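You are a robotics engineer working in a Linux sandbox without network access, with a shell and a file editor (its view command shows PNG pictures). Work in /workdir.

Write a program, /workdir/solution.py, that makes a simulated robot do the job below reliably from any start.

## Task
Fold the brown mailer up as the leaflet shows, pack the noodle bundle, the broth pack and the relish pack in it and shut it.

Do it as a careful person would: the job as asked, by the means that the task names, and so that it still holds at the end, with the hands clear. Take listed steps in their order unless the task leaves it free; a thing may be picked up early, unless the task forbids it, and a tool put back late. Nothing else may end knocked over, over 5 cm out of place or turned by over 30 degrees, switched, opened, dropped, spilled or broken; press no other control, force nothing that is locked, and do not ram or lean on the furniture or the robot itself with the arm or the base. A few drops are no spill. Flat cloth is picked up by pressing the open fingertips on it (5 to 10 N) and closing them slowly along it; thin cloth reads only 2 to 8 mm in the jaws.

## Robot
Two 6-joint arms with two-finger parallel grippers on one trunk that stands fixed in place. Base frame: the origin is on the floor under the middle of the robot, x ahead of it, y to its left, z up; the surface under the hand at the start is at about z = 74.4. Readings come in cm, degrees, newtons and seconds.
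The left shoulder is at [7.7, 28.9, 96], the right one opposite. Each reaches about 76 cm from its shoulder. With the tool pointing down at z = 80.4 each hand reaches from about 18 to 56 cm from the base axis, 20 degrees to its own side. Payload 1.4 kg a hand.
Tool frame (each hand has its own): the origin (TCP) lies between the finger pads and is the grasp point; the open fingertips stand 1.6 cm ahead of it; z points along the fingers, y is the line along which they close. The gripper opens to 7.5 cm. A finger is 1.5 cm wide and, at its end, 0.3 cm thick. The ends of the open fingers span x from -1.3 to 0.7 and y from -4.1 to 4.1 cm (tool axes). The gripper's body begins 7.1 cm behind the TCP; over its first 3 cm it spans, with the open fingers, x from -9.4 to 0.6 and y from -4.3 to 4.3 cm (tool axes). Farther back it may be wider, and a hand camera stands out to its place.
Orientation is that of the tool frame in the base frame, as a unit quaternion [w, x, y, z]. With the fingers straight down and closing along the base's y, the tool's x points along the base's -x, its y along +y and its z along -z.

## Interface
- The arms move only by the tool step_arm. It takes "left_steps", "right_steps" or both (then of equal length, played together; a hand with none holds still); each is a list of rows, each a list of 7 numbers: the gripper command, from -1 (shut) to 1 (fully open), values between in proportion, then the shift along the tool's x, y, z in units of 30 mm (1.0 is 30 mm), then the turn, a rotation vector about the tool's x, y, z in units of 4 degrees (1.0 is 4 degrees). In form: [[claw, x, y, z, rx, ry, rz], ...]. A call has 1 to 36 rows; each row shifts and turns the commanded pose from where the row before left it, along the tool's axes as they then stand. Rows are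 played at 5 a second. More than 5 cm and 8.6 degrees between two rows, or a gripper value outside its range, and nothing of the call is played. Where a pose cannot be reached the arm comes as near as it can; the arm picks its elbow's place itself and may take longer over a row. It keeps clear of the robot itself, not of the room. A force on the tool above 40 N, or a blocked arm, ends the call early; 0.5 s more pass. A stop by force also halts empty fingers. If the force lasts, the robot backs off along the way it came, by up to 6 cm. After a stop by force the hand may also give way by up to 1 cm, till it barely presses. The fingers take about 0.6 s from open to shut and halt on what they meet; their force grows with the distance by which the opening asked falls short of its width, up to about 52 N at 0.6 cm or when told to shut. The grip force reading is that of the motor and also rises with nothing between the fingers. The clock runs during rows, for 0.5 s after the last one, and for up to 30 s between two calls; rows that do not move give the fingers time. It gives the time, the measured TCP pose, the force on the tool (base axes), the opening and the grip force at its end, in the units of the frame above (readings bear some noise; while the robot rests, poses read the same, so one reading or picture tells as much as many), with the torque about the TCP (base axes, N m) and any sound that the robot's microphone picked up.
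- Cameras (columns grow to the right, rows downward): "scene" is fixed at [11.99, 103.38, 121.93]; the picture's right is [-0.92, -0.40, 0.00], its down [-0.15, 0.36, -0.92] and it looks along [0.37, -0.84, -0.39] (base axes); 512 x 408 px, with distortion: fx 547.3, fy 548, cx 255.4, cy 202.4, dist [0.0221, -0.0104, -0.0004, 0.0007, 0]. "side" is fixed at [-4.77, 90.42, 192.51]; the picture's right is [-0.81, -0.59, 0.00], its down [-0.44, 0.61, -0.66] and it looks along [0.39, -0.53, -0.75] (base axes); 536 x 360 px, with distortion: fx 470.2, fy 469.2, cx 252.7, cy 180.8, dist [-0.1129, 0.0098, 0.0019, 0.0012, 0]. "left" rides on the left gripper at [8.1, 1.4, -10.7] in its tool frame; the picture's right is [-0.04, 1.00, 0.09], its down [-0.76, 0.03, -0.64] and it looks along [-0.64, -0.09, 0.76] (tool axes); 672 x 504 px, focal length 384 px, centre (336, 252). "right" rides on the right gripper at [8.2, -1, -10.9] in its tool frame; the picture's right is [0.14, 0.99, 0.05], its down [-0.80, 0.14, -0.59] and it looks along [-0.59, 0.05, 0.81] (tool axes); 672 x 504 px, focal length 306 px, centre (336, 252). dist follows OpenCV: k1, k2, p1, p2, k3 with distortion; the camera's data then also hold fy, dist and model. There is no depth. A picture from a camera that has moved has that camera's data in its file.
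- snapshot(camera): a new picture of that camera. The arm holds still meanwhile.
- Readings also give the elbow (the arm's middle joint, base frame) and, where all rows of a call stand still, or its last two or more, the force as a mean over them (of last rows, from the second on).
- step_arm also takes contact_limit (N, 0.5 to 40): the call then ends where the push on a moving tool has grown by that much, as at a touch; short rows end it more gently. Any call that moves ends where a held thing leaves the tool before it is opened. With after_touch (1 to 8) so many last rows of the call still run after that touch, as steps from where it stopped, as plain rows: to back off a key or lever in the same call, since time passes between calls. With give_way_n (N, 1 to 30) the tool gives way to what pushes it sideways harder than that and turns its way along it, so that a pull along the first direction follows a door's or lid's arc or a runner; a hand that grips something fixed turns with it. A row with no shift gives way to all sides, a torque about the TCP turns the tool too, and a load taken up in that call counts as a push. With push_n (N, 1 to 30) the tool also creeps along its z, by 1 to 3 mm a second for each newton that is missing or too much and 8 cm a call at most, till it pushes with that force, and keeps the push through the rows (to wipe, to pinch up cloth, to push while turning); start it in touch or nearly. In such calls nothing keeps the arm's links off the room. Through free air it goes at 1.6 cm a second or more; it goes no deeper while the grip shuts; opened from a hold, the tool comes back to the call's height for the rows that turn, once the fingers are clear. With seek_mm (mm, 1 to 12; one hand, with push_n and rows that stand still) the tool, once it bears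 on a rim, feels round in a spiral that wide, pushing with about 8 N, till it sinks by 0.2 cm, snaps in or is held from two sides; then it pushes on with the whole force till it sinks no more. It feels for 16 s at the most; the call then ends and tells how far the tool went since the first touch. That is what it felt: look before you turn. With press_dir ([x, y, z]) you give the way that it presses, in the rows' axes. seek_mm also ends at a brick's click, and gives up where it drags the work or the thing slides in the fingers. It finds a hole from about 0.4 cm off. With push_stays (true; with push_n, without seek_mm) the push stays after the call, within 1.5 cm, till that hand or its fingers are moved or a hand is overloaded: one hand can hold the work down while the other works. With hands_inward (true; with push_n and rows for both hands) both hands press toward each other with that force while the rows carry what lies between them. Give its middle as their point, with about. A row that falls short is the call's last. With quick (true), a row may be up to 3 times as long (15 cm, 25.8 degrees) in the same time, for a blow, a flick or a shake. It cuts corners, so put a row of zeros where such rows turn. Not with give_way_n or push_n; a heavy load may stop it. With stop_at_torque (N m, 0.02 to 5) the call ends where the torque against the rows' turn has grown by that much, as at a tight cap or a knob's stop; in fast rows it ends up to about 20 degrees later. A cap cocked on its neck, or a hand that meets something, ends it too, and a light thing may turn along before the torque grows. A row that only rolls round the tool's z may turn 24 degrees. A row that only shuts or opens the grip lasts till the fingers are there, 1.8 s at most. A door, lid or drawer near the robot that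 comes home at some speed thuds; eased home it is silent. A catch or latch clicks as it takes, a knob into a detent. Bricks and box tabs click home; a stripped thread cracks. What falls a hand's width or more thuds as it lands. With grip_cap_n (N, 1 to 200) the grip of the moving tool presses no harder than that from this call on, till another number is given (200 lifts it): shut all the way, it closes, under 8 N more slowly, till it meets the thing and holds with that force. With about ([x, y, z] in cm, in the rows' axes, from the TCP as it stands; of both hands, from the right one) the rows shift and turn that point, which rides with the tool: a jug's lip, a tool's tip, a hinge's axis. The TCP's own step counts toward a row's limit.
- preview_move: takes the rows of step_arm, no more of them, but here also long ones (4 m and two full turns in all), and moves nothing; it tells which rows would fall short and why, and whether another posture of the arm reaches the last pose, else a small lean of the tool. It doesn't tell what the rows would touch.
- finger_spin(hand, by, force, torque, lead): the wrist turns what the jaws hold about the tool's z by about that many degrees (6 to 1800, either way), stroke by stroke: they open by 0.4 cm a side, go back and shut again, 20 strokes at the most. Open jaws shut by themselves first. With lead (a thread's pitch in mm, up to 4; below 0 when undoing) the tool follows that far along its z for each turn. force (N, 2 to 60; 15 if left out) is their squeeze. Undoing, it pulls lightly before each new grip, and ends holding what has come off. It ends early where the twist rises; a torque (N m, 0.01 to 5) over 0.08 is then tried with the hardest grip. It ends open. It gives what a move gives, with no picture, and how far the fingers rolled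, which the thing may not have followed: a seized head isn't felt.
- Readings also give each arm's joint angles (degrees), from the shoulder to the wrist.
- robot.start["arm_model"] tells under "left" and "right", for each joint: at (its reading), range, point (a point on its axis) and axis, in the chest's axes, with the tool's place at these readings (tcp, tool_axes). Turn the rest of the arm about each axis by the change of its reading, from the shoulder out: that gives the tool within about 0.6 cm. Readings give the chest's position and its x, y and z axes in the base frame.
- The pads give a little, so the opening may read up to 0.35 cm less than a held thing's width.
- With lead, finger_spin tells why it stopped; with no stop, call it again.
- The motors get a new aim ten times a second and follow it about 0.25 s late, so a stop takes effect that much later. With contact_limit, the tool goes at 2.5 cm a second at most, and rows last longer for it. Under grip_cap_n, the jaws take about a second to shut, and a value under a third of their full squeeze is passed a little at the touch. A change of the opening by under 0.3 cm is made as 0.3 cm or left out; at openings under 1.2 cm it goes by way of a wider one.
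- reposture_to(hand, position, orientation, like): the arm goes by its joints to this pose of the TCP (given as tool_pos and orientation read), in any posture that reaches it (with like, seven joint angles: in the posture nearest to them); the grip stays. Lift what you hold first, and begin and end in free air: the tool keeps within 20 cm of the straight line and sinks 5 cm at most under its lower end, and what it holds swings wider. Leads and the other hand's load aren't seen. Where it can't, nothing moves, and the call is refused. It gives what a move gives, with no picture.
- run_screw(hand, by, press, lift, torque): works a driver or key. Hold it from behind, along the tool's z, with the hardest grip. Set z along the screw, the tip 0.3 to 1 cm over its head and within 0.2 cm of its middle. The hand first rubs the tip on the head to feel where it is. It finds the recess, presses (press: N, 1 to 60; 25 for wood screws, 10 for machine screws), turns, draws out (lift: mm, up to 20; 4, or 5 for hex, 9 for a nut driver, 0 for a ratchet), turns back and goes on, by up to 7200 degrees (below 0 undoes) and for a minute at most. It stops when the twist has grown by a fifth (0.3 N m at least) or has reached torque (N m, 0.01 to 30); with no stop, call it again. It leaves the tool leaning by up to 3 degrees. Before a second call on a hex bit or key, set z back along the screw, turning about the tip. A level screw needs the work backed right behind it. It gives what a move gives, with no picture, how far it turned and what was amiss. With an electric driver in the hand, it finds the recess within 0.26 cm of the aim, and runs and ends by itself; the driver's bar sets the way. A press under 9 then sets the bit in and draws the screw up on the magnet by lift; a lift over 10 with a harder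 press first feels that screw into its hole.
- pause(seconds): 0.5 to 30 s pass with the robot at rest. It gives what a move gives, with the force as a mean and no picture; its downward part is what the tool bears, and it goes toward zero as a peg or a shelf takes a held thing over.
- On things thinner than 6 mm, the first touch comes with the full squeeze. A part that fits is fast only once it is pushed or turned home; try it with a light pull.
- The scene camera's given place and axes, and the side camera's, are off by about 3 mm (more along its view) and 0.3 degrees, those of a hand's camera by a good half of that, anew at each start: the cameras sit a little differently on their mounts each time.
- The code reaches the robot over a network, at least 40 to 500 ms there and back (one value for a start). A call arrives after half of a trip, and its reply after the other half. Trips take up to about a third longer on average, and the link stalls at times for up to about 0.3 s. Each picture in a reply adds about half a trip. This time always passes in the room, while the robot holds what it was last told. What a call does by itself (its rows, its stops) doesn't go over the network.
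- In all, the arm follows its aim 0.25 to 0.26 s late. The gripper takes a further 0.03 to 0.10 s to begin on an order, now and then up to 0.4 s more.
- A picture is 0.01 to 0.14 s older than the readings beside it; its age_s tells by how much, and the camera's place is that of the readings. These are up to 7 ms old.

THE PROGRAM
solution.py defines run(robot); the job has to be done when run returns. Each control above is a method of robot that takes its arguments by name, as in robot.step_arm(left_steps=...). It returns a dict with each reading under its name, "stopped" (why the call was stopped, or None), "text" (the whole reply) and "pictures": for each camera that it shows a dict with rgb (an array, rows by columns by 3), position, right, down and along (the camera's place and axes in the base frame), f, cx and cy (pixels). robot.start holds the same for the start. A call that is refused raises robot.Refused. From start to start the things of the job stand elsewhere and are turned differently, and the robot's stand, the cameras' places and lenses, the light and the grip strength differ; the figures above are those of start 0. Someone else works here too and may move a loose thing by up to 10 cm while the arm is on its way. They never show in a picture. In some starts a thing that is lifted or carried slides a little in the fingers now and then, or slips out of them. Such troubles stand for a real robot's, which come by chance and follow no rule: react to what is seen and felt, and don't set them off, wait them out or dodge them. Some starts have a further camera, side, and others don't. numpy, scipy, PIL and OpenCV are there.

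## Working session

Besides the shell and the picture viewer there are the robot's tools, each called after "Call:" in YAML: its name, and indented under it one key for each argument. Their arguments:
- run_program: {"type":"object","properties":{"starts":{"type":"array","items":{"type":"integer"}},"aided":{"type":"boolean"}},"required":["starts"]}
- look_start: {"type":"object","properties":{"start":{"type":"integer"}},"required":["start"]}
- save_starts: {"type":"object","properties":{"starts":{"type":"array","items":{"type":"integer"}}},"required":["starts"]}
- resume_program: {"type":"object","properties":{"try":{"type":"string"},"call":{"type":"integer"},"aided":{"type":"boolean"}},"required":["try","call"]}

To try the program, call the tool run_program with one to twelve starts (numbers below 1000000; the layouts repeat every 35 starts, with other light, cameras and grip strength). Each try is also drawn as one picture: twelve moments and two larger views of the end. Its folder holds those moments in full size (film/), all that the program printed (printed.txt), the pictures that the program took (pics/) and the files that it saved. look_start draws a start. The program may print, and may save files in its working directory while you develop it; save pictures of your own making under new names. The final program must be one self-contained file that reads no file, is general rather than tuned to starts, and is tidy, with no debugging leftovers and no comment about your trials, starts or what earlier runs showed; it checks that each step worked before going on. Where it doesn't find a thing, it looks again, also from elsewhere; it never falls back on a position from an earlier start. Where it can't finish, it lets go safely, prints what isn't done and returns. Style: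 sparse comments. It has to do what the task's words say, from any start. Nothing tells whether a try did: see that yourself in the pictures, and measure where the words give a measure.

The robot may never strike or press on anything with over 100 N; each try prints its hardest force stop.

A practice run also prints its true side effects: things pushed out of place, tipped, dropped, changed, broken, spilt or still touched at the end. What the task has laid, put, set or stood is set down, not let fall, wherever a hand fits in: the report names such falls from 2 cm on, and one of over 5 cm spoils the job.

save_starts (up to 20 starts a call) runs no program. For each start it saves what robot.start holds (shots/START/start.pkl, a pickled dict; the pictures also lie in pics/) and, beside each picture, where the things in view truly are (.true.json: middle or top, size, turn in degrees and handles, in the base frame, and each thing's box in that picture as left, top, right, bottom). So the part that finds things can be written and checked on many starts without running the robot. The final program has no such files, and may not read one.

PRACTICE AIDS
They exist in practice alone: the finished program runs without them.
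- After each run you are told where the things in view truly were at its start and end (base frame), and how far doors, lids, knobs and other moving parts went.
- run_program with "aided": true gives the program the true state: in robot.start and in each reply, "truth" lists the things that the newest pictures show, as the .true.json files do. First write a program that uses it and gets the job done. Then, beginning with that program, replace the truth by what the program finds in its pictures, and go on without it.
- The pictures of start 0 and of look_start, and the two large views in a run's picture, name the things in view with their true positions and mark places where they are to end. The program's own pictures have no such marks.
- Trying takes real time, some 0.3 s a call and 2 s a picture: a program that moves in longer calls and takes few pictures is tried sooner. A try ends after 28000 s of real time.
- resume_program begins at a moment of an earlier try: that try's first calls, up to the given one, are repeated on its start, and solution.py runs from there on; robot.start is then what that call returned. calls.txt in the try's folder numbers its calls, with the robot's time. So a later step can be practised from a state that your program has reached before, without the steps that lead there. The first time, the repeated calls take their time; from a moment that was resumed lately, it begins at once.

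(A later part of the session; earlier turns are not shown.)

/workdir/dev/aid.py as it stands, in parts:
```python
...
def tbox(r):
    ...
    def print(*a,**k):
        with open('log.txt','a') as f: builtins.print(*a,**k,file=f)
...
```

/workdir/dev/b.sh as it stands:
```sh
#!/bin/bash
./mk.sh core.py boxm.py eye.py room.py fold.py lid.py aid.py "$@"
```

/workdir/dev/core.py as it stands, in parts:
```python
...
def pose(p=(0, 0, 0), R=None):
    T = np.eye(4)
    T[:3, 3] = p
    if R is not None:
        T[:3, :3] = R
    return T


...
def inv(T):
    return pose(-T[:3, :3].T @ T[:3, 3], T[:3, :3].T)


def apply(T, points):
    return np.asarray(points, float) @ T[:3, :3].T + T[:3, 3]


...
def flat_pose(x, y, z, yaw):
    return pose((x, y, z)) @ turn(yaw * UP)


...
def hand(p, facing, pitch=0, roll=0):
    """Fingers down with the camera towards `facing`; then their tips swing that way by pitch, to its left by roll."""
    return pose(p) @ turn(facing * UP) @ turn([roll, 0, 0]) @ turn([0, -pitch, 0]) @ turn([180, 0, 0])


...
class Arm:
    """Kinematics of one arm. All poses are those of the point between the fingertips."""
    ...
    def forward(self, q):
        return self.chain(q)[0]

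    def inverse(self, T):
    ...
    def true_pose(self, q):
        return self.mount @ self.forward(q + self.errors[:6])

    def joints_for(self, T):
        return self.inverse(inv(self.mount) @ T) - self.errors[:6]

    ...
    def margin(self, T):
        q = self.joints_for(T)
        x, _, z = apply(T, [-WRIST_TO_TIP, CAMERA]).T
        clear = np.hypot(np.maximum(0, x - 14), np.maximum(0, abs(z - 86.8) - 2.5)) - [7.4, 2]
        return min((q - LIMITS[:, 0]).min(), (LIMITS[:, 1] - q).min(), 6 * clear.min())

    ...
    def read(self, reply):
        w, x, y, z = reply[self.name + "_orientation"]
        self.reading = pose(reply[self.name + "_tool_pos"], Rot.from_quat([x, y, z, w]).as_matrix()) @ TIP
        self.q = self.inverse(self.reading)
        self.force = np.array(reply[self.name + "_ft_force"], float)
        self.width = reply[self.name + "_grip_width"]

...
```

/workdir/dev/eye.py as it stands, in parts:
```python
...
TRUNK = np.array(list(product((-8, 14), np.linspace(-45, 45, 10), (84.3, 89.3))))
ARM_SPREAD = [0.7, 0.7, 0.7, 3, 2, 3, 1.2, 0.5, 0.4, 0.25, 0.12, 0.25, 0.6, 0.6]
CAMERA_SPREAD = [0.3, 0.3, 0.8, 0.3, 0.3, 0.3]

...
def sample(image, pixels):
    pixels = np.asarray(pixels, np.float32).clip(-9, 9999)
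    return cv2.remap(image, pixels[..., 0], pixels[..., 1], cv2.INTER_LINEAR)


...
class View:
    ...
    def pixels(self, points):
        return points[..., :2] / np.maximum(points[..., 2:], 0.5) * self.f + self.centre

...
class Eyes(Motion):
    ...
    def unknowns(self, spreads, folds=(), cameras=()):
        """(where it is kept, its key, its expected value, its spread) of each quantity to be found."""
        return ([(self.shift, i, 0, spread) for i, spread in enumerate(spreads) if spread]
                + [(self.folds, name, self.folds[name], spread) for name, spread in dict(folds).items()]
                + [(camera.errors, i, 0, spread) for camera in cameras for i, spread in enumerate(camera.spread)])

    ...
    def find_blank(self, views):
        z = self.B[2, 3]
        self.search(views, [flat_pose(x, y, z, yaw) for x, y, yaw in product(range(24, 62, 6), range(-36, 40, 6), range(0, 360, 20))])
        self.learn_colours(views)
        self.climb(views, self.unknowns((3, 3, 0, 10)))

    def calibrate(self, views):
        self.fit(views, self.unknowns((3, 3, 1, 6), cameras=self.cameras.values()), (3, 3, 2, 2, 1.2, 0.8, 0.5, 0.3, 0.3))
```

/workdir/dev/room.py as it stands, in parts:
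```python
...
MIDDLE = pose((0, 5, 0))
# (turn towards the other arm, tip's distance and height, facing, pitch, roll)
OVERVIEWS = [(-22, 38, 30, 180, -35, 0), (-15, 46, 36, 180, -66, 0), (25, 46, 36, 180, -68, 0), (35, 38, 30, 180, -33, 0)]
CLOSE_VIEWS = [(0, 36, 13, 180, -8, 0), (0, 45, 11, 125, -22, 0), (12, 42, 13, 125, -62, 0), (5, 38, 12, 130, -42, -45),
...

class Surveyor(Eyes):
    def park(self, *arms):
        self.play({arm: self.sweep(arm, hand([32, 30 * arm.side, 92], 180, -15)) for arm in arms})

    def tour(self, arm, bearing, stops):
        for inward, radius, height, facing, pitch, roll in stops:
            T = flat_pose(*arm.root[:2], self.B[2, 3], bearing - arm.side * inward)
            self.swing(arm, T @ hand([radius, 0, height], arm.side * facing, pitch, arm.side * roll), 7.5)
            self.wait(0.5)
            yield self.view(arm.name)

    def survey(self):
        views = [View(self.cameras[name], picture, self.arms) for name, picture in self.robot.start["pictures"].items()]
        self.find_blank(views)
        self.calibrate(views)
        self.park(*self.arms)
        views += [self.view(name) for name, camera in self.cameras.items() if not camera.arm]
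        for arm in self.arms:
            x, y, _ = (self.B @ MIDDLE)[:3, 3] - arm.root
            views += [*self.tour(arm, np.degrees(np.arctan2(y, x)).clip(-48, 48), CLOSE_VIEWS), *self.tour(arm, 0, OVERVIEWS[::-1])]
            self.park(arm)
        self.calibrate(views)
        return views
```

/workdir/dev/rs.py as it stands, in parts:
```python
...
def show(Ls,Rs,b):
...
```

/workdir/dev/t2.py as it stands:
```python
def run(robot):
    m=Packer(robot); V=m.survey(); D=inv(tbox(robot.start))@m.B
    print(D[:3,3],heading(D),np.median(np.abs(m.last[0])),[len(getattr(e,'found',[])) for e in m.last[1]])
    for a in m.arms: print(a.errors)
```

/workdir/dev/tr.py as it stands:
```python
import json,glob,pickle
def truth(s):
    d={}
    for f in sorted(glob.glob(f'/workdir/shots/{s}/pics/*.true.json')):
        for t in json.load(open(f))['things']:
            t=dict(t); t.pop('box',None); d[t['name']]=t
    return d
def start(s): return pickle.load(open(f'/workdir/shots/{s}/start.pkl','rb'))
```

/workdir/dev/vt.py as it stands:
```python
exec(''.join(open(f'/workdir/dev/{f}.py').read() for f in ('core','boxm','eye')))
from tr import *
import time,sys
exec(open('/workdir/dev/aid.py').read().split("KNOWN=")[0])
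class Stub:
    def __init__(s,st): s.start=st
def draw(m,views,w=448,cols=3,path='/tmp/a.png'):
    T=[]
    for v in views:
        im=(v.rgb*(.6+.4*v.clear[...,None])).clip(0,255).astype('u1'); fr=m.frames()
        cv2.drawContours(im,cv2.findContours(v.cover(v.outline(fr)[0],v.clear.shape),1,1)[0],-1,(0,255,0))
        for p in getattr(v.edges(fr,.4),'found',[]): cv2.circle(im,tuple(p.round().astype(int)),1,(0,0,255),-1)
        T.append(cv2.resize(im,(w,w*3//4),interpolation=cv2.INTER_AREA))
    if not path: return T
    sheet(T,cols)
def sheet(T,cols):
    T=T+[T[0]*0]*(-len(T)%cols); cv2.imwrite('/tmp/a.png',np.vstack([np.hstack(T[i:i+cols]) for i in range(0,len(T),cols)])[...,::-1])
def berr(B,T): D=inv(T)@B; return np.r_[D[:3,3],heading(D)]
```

Call:
run_program:
  starts: [4,7,32,18]
  aided: true

```text
start 4: the program ran to its end; ended at 109 s after 77 calls; force stops 0; side effects: none; picture: runs/050_start4/film.png
truly, at the start (base frame, cm): brown mailer middle [36.4, 11.8, 73.8], turned -81.0 degrees; noodle bundle middle [43.1, 45.4, 74.5], turned -146.0 degrees; brown mailer inside top [36.8, 11.8, 74.0], turned -81.0 degrees; broth pack middle [39.1, -29.0, 74.5], turned -28.0 degrees; relish pack middle [49.7, -12.4, 74.5], turned -91.0 degrees; brown mailer left outer wall middle [34.4, 25.1, 73.8], turned to -0.0 degrees (shut 90.0, open 0.0); brown mailer right front ear middle [29.6, -2.1, 73.8], turned to -0.0 degrees (shut 90.0, open 0.0); brown mailer right inner wall middle [39.6, -8.4, 73.8], turned to 0.0 degrees (shut 90.0, open 0.0); brown mailer right wall top middle [39.0, -5.0, 73.8], turned to 0.0 degrees (shut 90.0, open 0.0); brown mailer right outer wall middle [38.5, -1.6, 73.8], turned to -0.0 degrees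 (shut 90.0, open 0.0); brown mailer left front ear middle [25.7, 22.9, 73.8], turned to -0.0 degrees (shut 90.0, open 0.0); brown mailer left wall top middle [33.8, 28.6, 73.8], turned to 0.0 degrees (shut 90.0, open 0.0); brown mailer front wall middle [27.5, 10.4, 73.8], turned to 0.0 degrees (shut 90.0, open 0.0); brown mailer left back ear middle [43.3, 25.6, 73.8], turned to 0.0 degrees (shut 90.0, open 0.0); brown mailer back wall middle [45.4, 13.2, 73.8], turned to -0.0 degrees (shut 90.0, open 0.0); brown mailer left inner wall middle [33.3, 31.9, 73.8], turned to 0.0 degrees (shut 90.0, open 0.0)
truly, at the end (base frame, cm): brown mailer middle [36.4, 11.8, 73.8], turned -81.0 degrees; noodle bundle middle [43.1, 45.4, 74.5], turned -146.0 degrees; brown mailer inside top [36.8, 11.8, 74.0], turned -81.0 degrees; broth pack middle [39.1, -29.0, 74.5], turned -28.0 degrees; relish pack middle [49.7, -12.4, 74.5], turned -91.0 degrees; brown mailer left inner wall middle [33.3, 31.9, 73.8], turned to 0.0 degrees (shut 90.0, open 0.0); brown mailer left wall top middle [33.8, 28.6, 73.8], turned to 0.0 degrees (shut 90.0, open 0.0); brown mailer left outer wall middle [34.4, 25.1, 73.8], turned to -0.0 degrees (shut 90.0, open 0.0); brown mailer left front ear middle [25.7, 22.9, 73.8], turned to -0.0 degrees (shut 90.0, open 0.0); brown mailer left back ear middle [43.3, 25.6, 73.8], turned to 0.0 degrees (shut 90.0, open 0.0); brown mailer front wall middle [27.5, 10.4, 73.8], turned to 0.0 degrees (shut 90.0, open 0.0); brown mailer left lid wing middle [52.5, 25.9, 73.8], turned to 0.0 degrees (shut 90.0, open 0.0); brown mailer back wall middle [45.4, 13.2, 73.8], turned to -0.0 degrees (shut 90.0, open 0.0); brown mailer right inner wall middle [39.6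, -8.4, 73.8], turned to 0.0 degrees (shut 90.0, open 0.0); brown mailer right wall top middle [39.0, -5.0, 73.8], turned to 0.0 degrees (shut 90.0, open 0.0); brown mailer lid middle [54.2, 14.5, 73.8], turned to -0.0 degrees (shut 90.0, open 0.0)
truly, parts that move: brown mailer left outer wall turns from 90 (shut) to 0 (open) degrees: -0 at the start, -0 to -0 on the way, -0 at the end; brown mailer right front ear turns from 90 (shut) to 0 (open) degrees: -0 at the start, -0 to -0 on the way, -0 at the end; brown mailer right inner wall turns from 90 (shut) to 0 (open) degrees: 0 at the start, 0 to 0 on the way, 0 at the end; brown mailer right wall top turns from 90 (shut) to 0 (open) degrees: 0 at the start, 0 to 0 on the way, 0 at the end; brown mailer right outer wall turns from 90 (shut) to 0 (open) degrees: -0 at the start, -0 to -0 on the way, -0 at the end; brown mailer left front ear turns from 90 (shut) to 0 (open) degrees: -0 at the start, -0 to -0 on the way, -0 at the end; brown mailer left wall top turns from 90 (shut) to 0 (open) degrees: 0 at the start, 0 to 0 on the way, 0 at the end; brown mailer front wall turns from 90 (shut) to 0 (open) degrees: 0 at the start, 0 to 0 on the way, 0 at the end

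start 7: the program ran to its end; ended at 118 s after 77 calls; force stops 0; side effects: none; picture: runs/050_start7/film.png
truly, at the start (base frame, cm): brown mailer middle [38.1, 10.5, 75.0], turned -102.0 degrees; noodle bundle middle [30.3, -18.6, 75.7], turned -50.0 degrees; brown mailer inside top [38.5, 10.4, 75.1], turned -102.0 degrees; broth pack middle [52.0, 48.5, 75.6], turned 17.0 degrees; relish pack middle [38.9, -39.1, 75.6], turned -151.0 degrees; brown mailer right inner wall middle [33.7, -9.5, 75.0], turned to 0.0 degrees (shut 90.0, open 0.0); brown mailer right wall top middle [34.5, -6.1, 75.0], turned to 0.0 degrees (shut 90.0, open 0.0); brown mailer right outer wall middle [35.2, -2.7, 75.0], turned to -0.0 degrees (shut 90.0, open 0.0); brown mailer right front ear middle [26.7, 0.0, 75.0], turned to -0.0 degrees (shut 90.0, open 0.0); brown mailer right back ear middle [44.1, -3.8, 75.0], turned to 0.0 degrees (shut 90.0, open 0.0); brown mailer front wall middle [29.3, 12.4, 75.0], turned to 0.0 degrees (shut 90.0, open 0.0); brown mailer left front ear middle [32.1, 24.7, 75.0], turned to -0.0 degrees (shut 90.0, open 0.0); brown mailer left outer wall middle [41.0, 23.6, 75.0], turned to -0.0 degrees (shut 90.0, open 0.0); brown mailer right lid wing middle [53.2, -4.7, 75.0], turned to 0.0 degrees (shut 90.0, open 0.0); brown mailer left wall top middle [41.7, 27.0, 75.0], turned to 0.0 degrees (shut 90.0, open 0.0); brown mailer back wall middle [47.0, 8.5, 75.0], turned to -0.0 degrees (shut 90.0, open 0.0)
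truly, at the end (base frame, cm): brown mailer middle [38.1, 10.5, 75.0], turned -102.0 degrees; noodle bundle middle [30.3, -18.6, 75.7], turned -50.0 degrees; brown mailer inside top [38.5, 10.4, 75.1], turned -102.0 degrees; broth pack middle [52.0, 48.5, 75.6], turned 17.0 degrees; relish pack middle [38.9, -39.1, 75.6], turned -151.0 degrees; brown mailer left front ear middle [32.1, 24.7, 75.0], turned to -0.0 degrees (shut 90.0, open 0.0); brown mailer left wall top middle [41.7, 27.0, 75.0], turned to 0.0 degrees (shut 90.0, open 0.0); brown mailer left inner wall middle [42.5, 30.4, 75.0], turned to 0.0 degrees (shut 90.0, open 0.0); brown mailer left outer wall middle [41.0, 23.6, 75.0], turned to -0.0 degrees (shut 90.0, open 0.0); brown mailer front wall middle [29.3, 12.4, 75.0], turned to 0.0 degrees (shut 90.0, open 0.0); brown mailer left back ear middle [49.5, 20.9, 75.0], turned to 0.0 degrees (shut 90.0, open 0.0); brown mailer right inner wall middle [33.7, -9.5, 75.0], turned to 0.0 degrees (shut 90.0, open 0.0); brown mailer right wall top middle [34.5, -6.1, 75.0], turned to 0.0 degrees (shut 90.0, open 0.0); brown mailer back wall middle [47.0, 8.5, 75.0], turned to -0.0 degrees (shut 90.0, open 0.0); brown mailer right outer wall middle [35.2, -2.7, 75.0], turned to -0.0 degrees (shut 90.0, open 0.0); brown mailer right back ear middle [44.1, -3.8, 75.0], turned to 0.0 degrees (shut 90.0, open 0.0)
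truly, parts that move: brown mailer right inner wall turns from 90 (shut) to 0 (open) degrees: 0 at the start, 0 to 0 on the way, 0 at the end; brown mailer right wall top turns from 90 (shut) to 0 (open) degrees: 0 at the start, 0 to 0 on the way, 0 at the end; brown mailer right outer wall turns from 90 (shut) to 0 (open) degrees: -0 at the start, -0 to -0 on the way, -0 at the end; brown mailer right front ear turns from 90 (shut) to 0 (open) degrees: -0 at the start, -0 to -0 on the way, -0 at the end; brown mailer right back ear turns from 90 (shut) to 0 (open) degrees: 0 at the start, 0 to 0 on the way, 0 at the end; brown mailer front wall turns from 90 (shut) to 0 (open) degrees: 0 at the start, 0 to 0 on the way, 0 at the end; brown mailer left front ear turns from 90 (shut) to 0 (open) degrees: -0 at the start, -0 to -0 on the way, -0 at the end; brown mailer left outer wall turns from 90 (shut) to 0 (open) degrees: -0 at the start, -0 to -0 on the way, -0 at the end

start 32: the program ran to its end; ended at 103 s after 77 calls; force stops 0; side effects: none; picture: runs/050_start32/film.png
truly, at the start (base frame, cm): brown mailer middle [30.6, -4.2, 73.5], turned -99.0 degrees; noodle bundle middle [41.6, 29.7, 74.2], turned 54.0 degrees; brown mailer inside top [31.0, -4.2, 73.7], turned -99.0 degrees; broth pack middle [18.7, -42.8, 74.2], turned -96.0 degrees; relish pack middle [32.3, -34.9, 74.2], turned 8.0 degrees; brown mailer front wall middle [21.7, -2.7, 73.5], turned to 0.0 degrees (shut 90.0, open 0.0); brown mailer left front ear middle [23.9, 9.8, 73.5], turned to -0.0 degrees (shut 90.0, open 0.0); brown mailer left outer wall middle [32.9, 9.2, 73.5], turned to -0.0 degrees (shut 90.0, open 0.0); brown mailer back wall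 middle [39.6, -5.6, 73.5], turned to -0.0 degrees (shut 90.0, open 0.0); brown mailer left wall top middle [33.4, 12.6, 73.5], turned to 0.0 degrees (shut 90.0, open 0.0); brown mailer left back ear middle [41.5, 6.8, 73.5], turned to 0.0 degrees (shut 90.0, open 0.0); brown mailer left inner wall middle [34.0, 16.0, 73.5], turned to 0.0 degrees (shut 90.0, open 0.0); brown mailer right front ear middle [19.8, -15.1, 73.5], turned to -0.0 degrees (shut 90.0, open 0.0); brown mailer right outer wall middle [28.4, -17.5, 73.5], turned to -0.0 degrees (shut 90.0, open 0.0); brown mailer right back ear middle [37.4, -18.1, 73.5], turned to 0.0 degrees (shut 90.0, open 0.0); brown mailer right inner wall middle [27.3, -24.3, 73.5], turned to 0.0 degrees (shut 90.0, open 0.0)
truly, at the end (base frame, cm): brown mailer middle [30.6, -4.2, 73.5], turned -99.0 degrees; noodle bundle middle [41.6, 29.7, 74.2], turned 54.0 degrees; brown mailer inside top [31.0, -4.2, 73.7], turned -99.0 degrees; broth pack middle [18.7, -42.8, 74.2], turned -96.0 degrees; relish pack middle [32.3, -34.9, 74.2], turned 8.0 degrees; brown mailer right inner wall middle [27.3, -24.3, 73.5], turned to 0.0 degrees (shut 90.0, open 0.0); brown mailer right wall top middle [27.9, -20.9, 73.5], turned to 0.0 degrees (shut 90.0, open 0.0); brown mailer right outer wall middle [28.4, -17.5, 73.5], turned to -0.0 degrees (shut 90.0, open 0.0); brown mailer right back ear middle [37.4, -18.1, 73.5], turned to 0.0 degrees (shut 90.0, open 0.0); brown mailer left inner wall middle [34.0, 16.0, 73.5], turned to 0.0 degrees (shut 90.0, open 0.0); brown mailer left wall top middle [33.4, 12.6, 73.5], turned to 0.0 degrees (shut 90.0, open 0.0); brown mailer right lid wing middle [46.5, -18.5, 73.5], turned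 to 0.0 degrees (shut 90.0, open 0.0); brown mailer right front ear middle [19.8, -15.1, 73.5], turned to -0.0 degrees (shut 90.0, open 0.0); brown mailer left outer wall middle [32.9, 9.2, 73.5], turned to -0.0 degrees (shut 90.0, open 0.0); brown mailer left front ear middle [23.9, 9.8, 73.5], turned to -0.0 degrees (shut 90.0, open 0.0); brown mailer back wall middle [39.6, -5.6, 73.5], turned to -0.0 degrees (shut 90.0, open 0.0)
truly, parts that move: brown mailer front wall turns from 90 (shut) to 0 (open) degrees: 0 at the start, 0 to 0 on the way, 0 at the end; brown mailer left front ear turns from 90 (shut) to 0 (open) degrees: -0 at the start, -0 to -0 on the way, -0 at the end; brown mailer left outer wall turns from 90 (shut) to 0 (open) degrees: -0 at the start, -0 to -0 on the way, -0 at the end; brown mailer back wall turns from 90 (shut) to 0 (open) degrees: -0 at the start, -0 to -0 on the way, -0 at the end; brown mailer left wall top turns from 90 (shut) to 0 (open) degrees: 0 at the start, 0 to 0 on the way, 0 at the end; brown mailer left back ear turns from 90 (shut) to 0 (open) degrees: 0 at the start, 0 to 0 on the way, 0 at the end; brown mailer left inner wall turns from 90 (shut) to 0 (open) degrees: 0 at the start, 0 to 0 on the way, 0 at the end; brown mailer right front ear turns from 90 (shut) to 0 (open) degrees: -0 at the start, -0 to -0 on the way, -0 at the end

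start 18: the program ran to its end; ended at 108 s after 77 calls; force stops 0; side effects: none; picture: runs/050_start18/film.png
truly, at the start (base frame, cm): brown mailer middle [44.2, 10.8, 73.2], turned -65.0 degrees; noodle bundle middle [53.5, 44.3, 73.9], turned -89.0 degrees; brown mailer inside top [44.6, 11.0, 73.4], turned -65.0 degrees; broth pack middle [39.3, -26.9, 73.8], turned -101.0 degrees; relish pack middle [57.8, -17.4, 73.8], turned 165.0 degrees; brown mailer left wall top middle [37.2, 26.3, 73.2], turned to 0.0 degrees (shut 90.0, open 0.0); brown mailer left outer wall middle [38.6, 23.1, 73.2], turned to -0.0 degrees (shut 90.0, open 0.0); brown mailer left inner wall middle [35.7, 29.4, 73.2], turned to 0.0 degrees (shut 90.0, open 0.0); brown mailer left front ear middle [30.9, 18.6, 73.2], turned to -0.0 degrees (shut 90.0, open 0.0); brown mailer left back ear middle [47.1, 26.0, 73.2], turned to 0.0 degrees (shut 90.0, open 0.0); brown mailer front wall middle [36.0, 7.1, 73.2], turned to 0.0 degrees (shut 90.0, open 0.0); brown mailer back wall middle [52.5, 14.6, 73.2], turned to -0.0 degrees (shut 90.0, open 0.0); brown mailer left lid wing middle [55.8, 28.8, 73.2], turned to 0.0 degrees (shut 90.0, open 0.0); brown mailer right front ear middle [41.3, -4.4, 73.2], turned to -0.0 degrees (shut 90.0, open 0.0); brown mailer lid middle [60.5, 18.3, 73.2], turned to -0.0 degrees (shut 90.0, open 0.0); brown mailer right outer wall middle [49.8, -1.5, 73.2], turned to -0.0 degrees (shut 90.0, open 0.0)
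truly, at the end (base frame, cm): brown mailer middle [44.2, 10.8, 73.2], turned -65.0 degrees; noodle bundle middle [53.5, 44.3, 73.9], turned -89.0 degrees; brown mailer inside top [44.6, 11.0, 73.4], turned -65.0 degrees; broth pack middle [39.3, -26.9, 73.8], turned -101.0 degrees; relish pack middle [57.8, -17.4, 73.8], turned 165.0 degrees; brown mailer left inner wall middle [35.7, 29.4, 73.2], turned to 0.0 degrees (shut 90.0, open 0.0); brown mailer left wall top middle [37.2, 26.3, 73.2], turned to 0.0 degrees (shut 90.0, open 0.0); brown mailer left outer wall middle [38.6, 23.1, 73.2], turned to -0.0 degrees (shut 90.0, open 0.0); brown mailer left front ear middle [30.9, 18.6, 73.2], turned to -0.0 degrees (shut 90.0, open 0.0); brown mailer left back ear middle [47.1, 26.0, 73.2], turned to 0.0 degrees (shut 90.0, open 0.0); brown mailer front wall middle [36.0, 7.1, 73.2], turned to 0.0 degrees (shut 90.0, open 0.0); brown mailer left lid wing middle [55.8, 28.8, 73.2], turned to 0.0 degrees (shut 90.0, open 0.0); brown mailer back wall middle [52.5, 14.6, 73.2], turned to -0.0 degrees (shut 90.0, open 0.0); brown mailer right front ear middle [41.3, -4.4, 73.2], turned to -0.0 degrees (shut 90.0, open 0.0); brown mailer right inner wall middle [52.7, -7.8, 73.2], turned to 0.0 degrees (shut 90.0, open 0.0); brown mailer lid middle [60.5, 18.3, 73.2], turned to -0.0 degrees (shut 90.0, open 0.0)
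truly, parts that move: brown mailer left wall top turns from 90 (shut) to 0 (open) degrees: 0 at the start, 0 to 0 on the way, 0 at the end; brown mailer left outer wall turns from 90 (shut) to 0 (open) degrees: -0 at the start, -0 to -0 on the way, -0 at the end; brown mailer left inner wall turns from 90 (shut) to 0 (open) degrees: 0 at the start, 0 to 0 on the way, 0 at the end; brown mailer left front ear turns from 90 (shut) to 0 (open) degrees: -0 at the start, -0 to -0 on the way, -0 at the end; brown mailer left back ear turns from 90 (shut) to 0 (open) degrees: 0 at the start, 0 to 0 on the way, 0 at the end; brown mailer front wall turns from 90 (shut) to 0 (open) degrees: 0 at the start, 0 to 0 on the way, 0 at the end; brown mailer back wall turns from 90 (shut) to 0 (open) degrees: -0 at the start, -0 to -0 on the way, -0 at the end; brown mailer left lid wing turns from 90 (shut) to 0 (open) degrees: 0 at the start, 0 to 0 on the way, 0 at the end
```

```bash
cd /workdir/dev; tail -n 9 ../runs/050*/log.txt
```

```text
==> ../runs/050_start18/log.txt <==
[ 0.32  0.02 -0.22] -0.0006744053441821349 0.05313818170734944 [216, 163, 121, 156, 177, 199, 122, 91, 35, 66, 84, 85, 76, 91, 93, 0, 0, 21, 66, 81, 46, 95, 137, 114, 97, 74, 147, 0, 0, 0]
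[-0.41  0.35  0.68  1.49 -1.61  3.46  1.29  0.22 -0.2   0.25  0.08  0.05  0.13 -0.26]
[-0.    0.35  0.26 -3.38  0.19  1.71 -0.94 -0.22  0.05  0.13  0.04 -0.18 -0.27 -0.25]

==> ../runs/050_start32/log.txt <==
[ 0.25 -0.22  0.21] -0.18438488678043194 0.043145164316443815 [222, 131, 110, 189, 222, 62, 120, 81, 44, 72, 82, 97, 68, 79, 91, 0, 0, 0, 120, 89, 58, 67, 73, 86, 82, 98, 98, 0, 0, 0]
[ 0.03  0.22  0.19  0.7  -0.49  5.8   0.25  0.12 -0.08 -0.07  0.    0.04  0.35 -0.68]
[ 0.62 -0.04  0.29  0.35  1.83  0.02  0.07 -0.05  0.11 -0.02 -0.1  -0.42 -0.34 -0.42]

==> ../runs/050_start4/log.txt <==
[ 0.03  0.23 -0.11] 0.10499352432552925 0.04412810567785584 [219, 148, 128, 108, 194, 76, 121, 86, 52, 69, 76, 79, 84, 120, 90, 0, 0, 18, 104, 95, 64, 111, 133, 138, 95, 75, 161, 0, 0, 0]
[-0.59  0.29  0.35 -4.64 -1.    4.97 -1.58  0.32  0.16  0.39  0.07 -0.36  0.03 -0.34]
[ 0.03  0.26  0.48 -1.19 -1.61 -0.17  0.22 -0.24 -0.07  0.18 -0.03 -0.03 -0.52 -0.73]

==> ../runs/050_start7/log.txt <==
[-0.04  0.06  0.17] -0.056480161978276704 0.047143449585957314 [200, 161, 155, 207, 177, 144, 112, 89, 30, 72, 73, 76, 88, 101, 93, 0, 0, 15, 148, 98, 75, 121, 132, 151, 107, 103, 165, 0, 0, 0]
[ 0.39  0.39  0.83  3.38  1.    1.8   2.03  0.01 -0.07 -0.24 -0.07  0.18  0.27 -0.64]
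[ 0.27 -0.19 -0.11 -2.11  0.93 -1.29 -0.75  0.33  0.02  0.55  0.01 -0.5  -0.13 -0.27]
```

```bash
cd /workdir/dev; python3 - <<'E'
s=open('eye.py').read()
s=s.replace("0.4, 0.25, 0.12, 0.25, 0.6, 0.6]","0.4, 0, 0, 0, 0.6, 0.6]").replace("for i, spread in enumerate(camera.spread)])","for i, spread in enumerate(camera.spread) if spread])")
s=s.replace('''    def calibrate(self, views):''','''    def seat_camera(self, views):
        """Finds a camera's place on its hand from where the open fingertips show."""
        view, grey, found = views[0], np.median([view.rgb.mean(2) for view in views], axis=0), []

        def tips(shift):
            return view.pixels(apply(inv(view.given), OPEN_TIPS - shift))

        for centre in tips(0):
            grid = centre + np.dstack(np.meshgrid(*[np.arange(-25, 25, 0.25)] * 2))
            patch = sample(grey, grid)
            dark = grid[patch <= (np.median(patch[:60]) + np.percentile(patch, 8)) / 2]
            found.append(dark[dark[:, 1] < dark[:, 1].min() + 3].mean(0))
        view.camera.errors[9:12] = least_squares(lambda shift: np.r_[(tips(shift) - found).ravel(), 2 * shift], np.zeros(3)).x

    def calibrate(self, views):''').replace("CAMERA_SPREAD =","OPEN_TIPS = np.array([(0.41, -3.96, 0), (0.41, 3.96, 0)])\nCAMERA_SPREAD =",1)
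open('eye.py','w').write(s)
s=open('room.py').read()
s=s.replace('''            self.park(arm)
''','''            self.park(arm)
            self.seat_camera([view for view in views if view.camera.arm is arm])
''');open('room.py','w').write(s)
E
cat >> vt.py <<'E'
def records(run):
    with open(glob.glob(f'/workdir/runs/{run}/views.pkl')[0],'rb') as f:
        while f.peek(1): yield pickle.load(f)
def mkview(m,rec):
    n,p,A,meta=rec
    for a,s in zip(m.arms,A): a.reading,a.q,a.width=s
    v=View(m.cameras[n],{**p,'rgb':cv2.imdecode(p['rgb'],1)},m.arms); v.meta=meta; return v
def surveyed(run,cls=Eyes,side=False):
    s=int(run.split('start')[1]); m=cls(Stub(start(s%35))); R=list(islice(records(run),30))
    if not any(r[0]=='side' for r in R): R=R[:28]
    if not side: R=[r for r in R if r[0]!='side']; m.cameras.pop('side')
    V=[mkview(m,r) for r in R[:len(m.cameras)]]; m.find_blank(V); m.calibrate(V); V+=[mkview(m,r) for r in R[len(V):]]
    for a in m.arms: m.seat_camera([v for v in V if v.camera.arm is a])
    m.calibrate(V); return m,V
E
cat > /tmp/v.py <<'E'
from vt import *
C=pickle.load(open('cal.pkl','rb'))
for s in (4,7,32):
    m,V=surveyed(f'050_start{s}'); T=tbox({'truth':truth(s).values()}); print(s,berr(m.B,T),np.median(np.abs(m.last[0])),np.mean(m.last[0].clip(-.2,.2)))
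    for a in m.arms:
        if s==32: break
        b=Arm(a.name,a.side); b.errors[:]=C[s,a.name]; E=[]
        for p,*o in (([-4,-10,0],180,-10,0),([-6,-6,0],180,-22,0),([-12,6,4],180,-50,0),([-22,0,1],270,-20,58),([-10,0,2],270,-20,0),([-9,6,11],180,-65,0),([-6,3,18],180,-42,-78)):
            H=m.B@np.diag([a.side,1,1,1])@hand(p,*o)@np.diag([1,a.side,1,1]); E.append(((inv(T)@b.true_pose(a.joints_for(H)))-inv(m.B)@H)[:3,3]*10)
        print(a.errors[9:12],*np.round(E).astype(int))
draw(m,[V[i] for i in (4,6,7,9,12,13,14,15,24,25,26,27)],336,4)
E
./py /tmp/v.py
```

```text
4 [-0.01  0.3   0.06  0.17] 0.05534606149621681 0.007134216435352651
[ 0.24  0.12 -0.22] [0 1 0] [0 1 1] [0 2 0] [0 1 1] [0 1 0] [1 1 0] [0 0 2]
[ 0.04 -0.    0.17] [ 1 -1  1] [ 1 -1  1] [ 1 -1  0] [ 1 -3  1] [ 1 -1  1] [ 1 -1  0] [ 2 -1  2]
7 [ 0.09 -0.06  0.42  0.  ] 0.08167645085942862 0.015133256692055239
[-0.46 -0.12  0.43] [1 1 0] [1 1 0] [1 1 0] [0 1 0] [1 1 1] [1 1 0] [1 1 1]
[0.2  0.13 0.03] [-1  0  1] [-1  0  2] [0 0 1] [ 0 -2  2] [ 0 -1  1] [0 1 1] [0 0 3]
32 [ 0.34 -0.29  0.29 -0.17] 0.054140215872031786 0.011507033414168063
```

View /tmp/a.png

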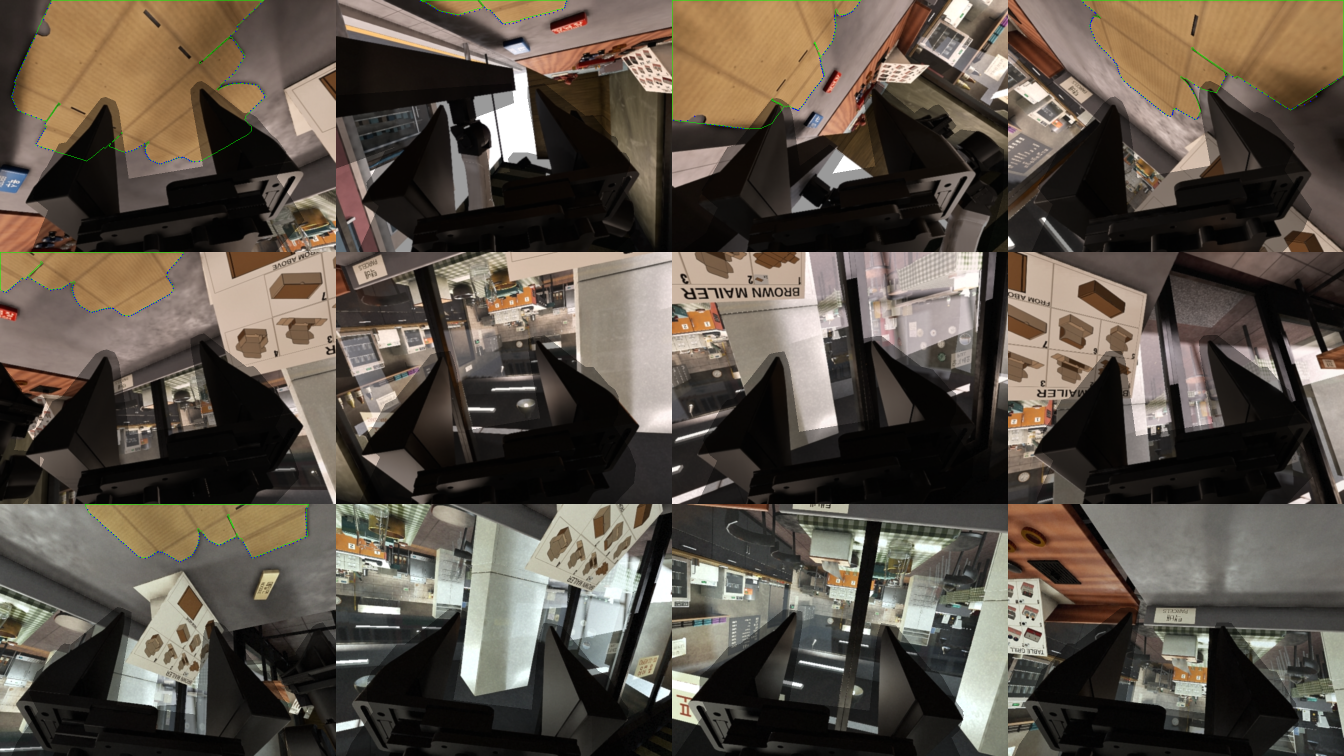

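```bash
cd /workdir/dev; python3 - <<'E'
s=open('room.py').read()
a=s.index("# (turn towards"); b=s.index("\n\nclass Surveyor")
s=s[:a]+'''# The point looked at (turn towards the other arm, radius), the camera's distance from it, and the hand's facing, pitch and roll
CLOSE_VIEWS = [(0, 38, 30, 180, 4, 0), (0, 46, 28, 125, -12, 0), (12, 44, 42, 140, -42, 0), (5, 44, 38, 125, -20, -42),
               (0, 56, 38, 180, -33, 0), (6, 38, 36, 215, -10, 42), (-8, 48, 38, 225, -32, 0), (0, 38, 29, 255, -5, 0)]
OVERVIEWS = [(35, 34, 42, 180, 14, 0), (25, 68, 56, 180, -17, 0), (-15, 62, 54, 180, -12, 0), (-25, 36, 42, 180, 12, 0)]


def viewing(p, distance, *stance):
    """The pose in which the hand's camera has p in full view, clear of the fingers."""
    return hand(p, *stance) @ pose([0.37 * distance - 8.2, 0, 12.4 - 0.93 * distance])
'''+s[b:]
s=s.replace("radius, height, facing","radius, distance, facing").replace("hand([radius, 0, height], arm","viewing([radius, 0, 0], distance, arm").replace("OVERVIEWS[::-1]","OVERVIEWS").replace("92], 180, -15)","92], 180 - 35 * arm.side, -5)")
open('room.py','w').write(s)
E
cat > /tmp/v.py <<'E'
from vt import *
exec(open('room.py').read())
a=Arm('left',1); P=hand([32,30,92],145,-5)
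for b in (0,-48):
  Ts=[P]+[flat_pose(6,30,74,bb-i)@viewing([r,0,0],h,f,p,ro) for bb,L in ((b,CLOSE_VIEWS),(0,OVERVIEWS)) for i,r,h,f,p,ro in L]+[P]
  for A,T in zip(Ts,Ts[1:]):
    Q=np.linspace(a.inverse(A),a.inverse(T),12); print(round(min(a.margin(a.forward(q)) for q in Q)),round(min(a.forward(q)[2,3] for q in Q)-74),T[:3,3].round().astype(int),end=' | ')
  print()
E
./py /tmp/v.py
```

```text
14 16 [42 30 90] | 14 13 [49 34 87] | 27 13 [35 39 89] | 12 14 [32 31 89] | 12 15 [45 30 90] | 38 13 [30 33 89] | 36 13 [43 23 90] | 26 14 [43 26 88] | -29 14 [ 33  11 102] | -29 28 [ 46  11 108] | -12 32 [ 47  41 109] | -31 28 [ 37  45 102] | -31 18 [32 30 92] | 
14 16 [30  3 90] | 14 13 [38  1 87] | 27 13 [32 15 89] | 12 14 [24 12 89] | 12 15 [32  1 90] | 38 13 [24 15 89] | 33 13 [26 -2 90] | 26 14 [28  0 88] | -29 14 [ 33  11 102] | -29 28 [ 46  11 108] | -12 32 [ 47  41 109] | -31 28 [ 37  45 102] | -31 18 [32 30 92] | 
```

```bash
cd /workdir/dev; cat > /tmp/w.py <<'E'
from vt import *
exec(open('room.py').read())
a=Arm('left',1)
for f,r in ((180,28),(180,36),(180,48),(180,64),(100,30),(100,42),(100,52)):
    o=[]
    for p in (10,0,-10,-20,-30):
        d=[d for d in range(26,70,2) if a.margin(flat_pose(6,30,75,0)@viewing([r,0,0],d,f,p,0))>5]
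        o.append((p,d[-1] if d else None))
    print(f,r,o)
E
./py /tmp/w.py
```

```text
180 28 [(10, 34), (0, 38), (-10, 42), (-20, 44), (-30, 44)]
180 36 [(10, 28), (0, 38), (-10, 44), (-20, 50), (-30, 50)]
180 48 [(10, None), (0, None), (-10, 44), (-20, 54), (-30, 60)]
180 64 [(10, None), (0, None), (-10, None), (-20, 52), (-30, 68)]
100 30 [(10, 38), (0, 38), (-10, 40), (-20, 38), (-30, 30)]
100 42 [(10, 32), (0, 34), (-10, 36), (-20, 34), (-30, 34)]
100 52 [(10, None), (0, None), (-10, None), (-20, None), (-30, None)]
```

```bash
cd /workdir/dev; sed -i 's/^OVERVIEWS = .*/OVERVIEWS = [(35, 32, 40, 180, -9, 0), (25, 54, 52, 180, -21, 0), (-12, 50, 52, 180, -20, 0), (-20, 32, 39, 180, -7, 0)]/' room.py; ./py /tmp/v.py | cut -c160-; ./b.sh t2.py
```

```text
24 18 97] | 17 23 [ 34  17 104] | 15 30 [ 33  36 104] | 15 23 [28 38 97] | 17 18 [32 30 92] | 
24 18 97] | 17 23 [ 34  17 104] | 15 30 [ 33  36 104] | 15 23 [28 38 97] | 17 18 [32 30 92] | 
```

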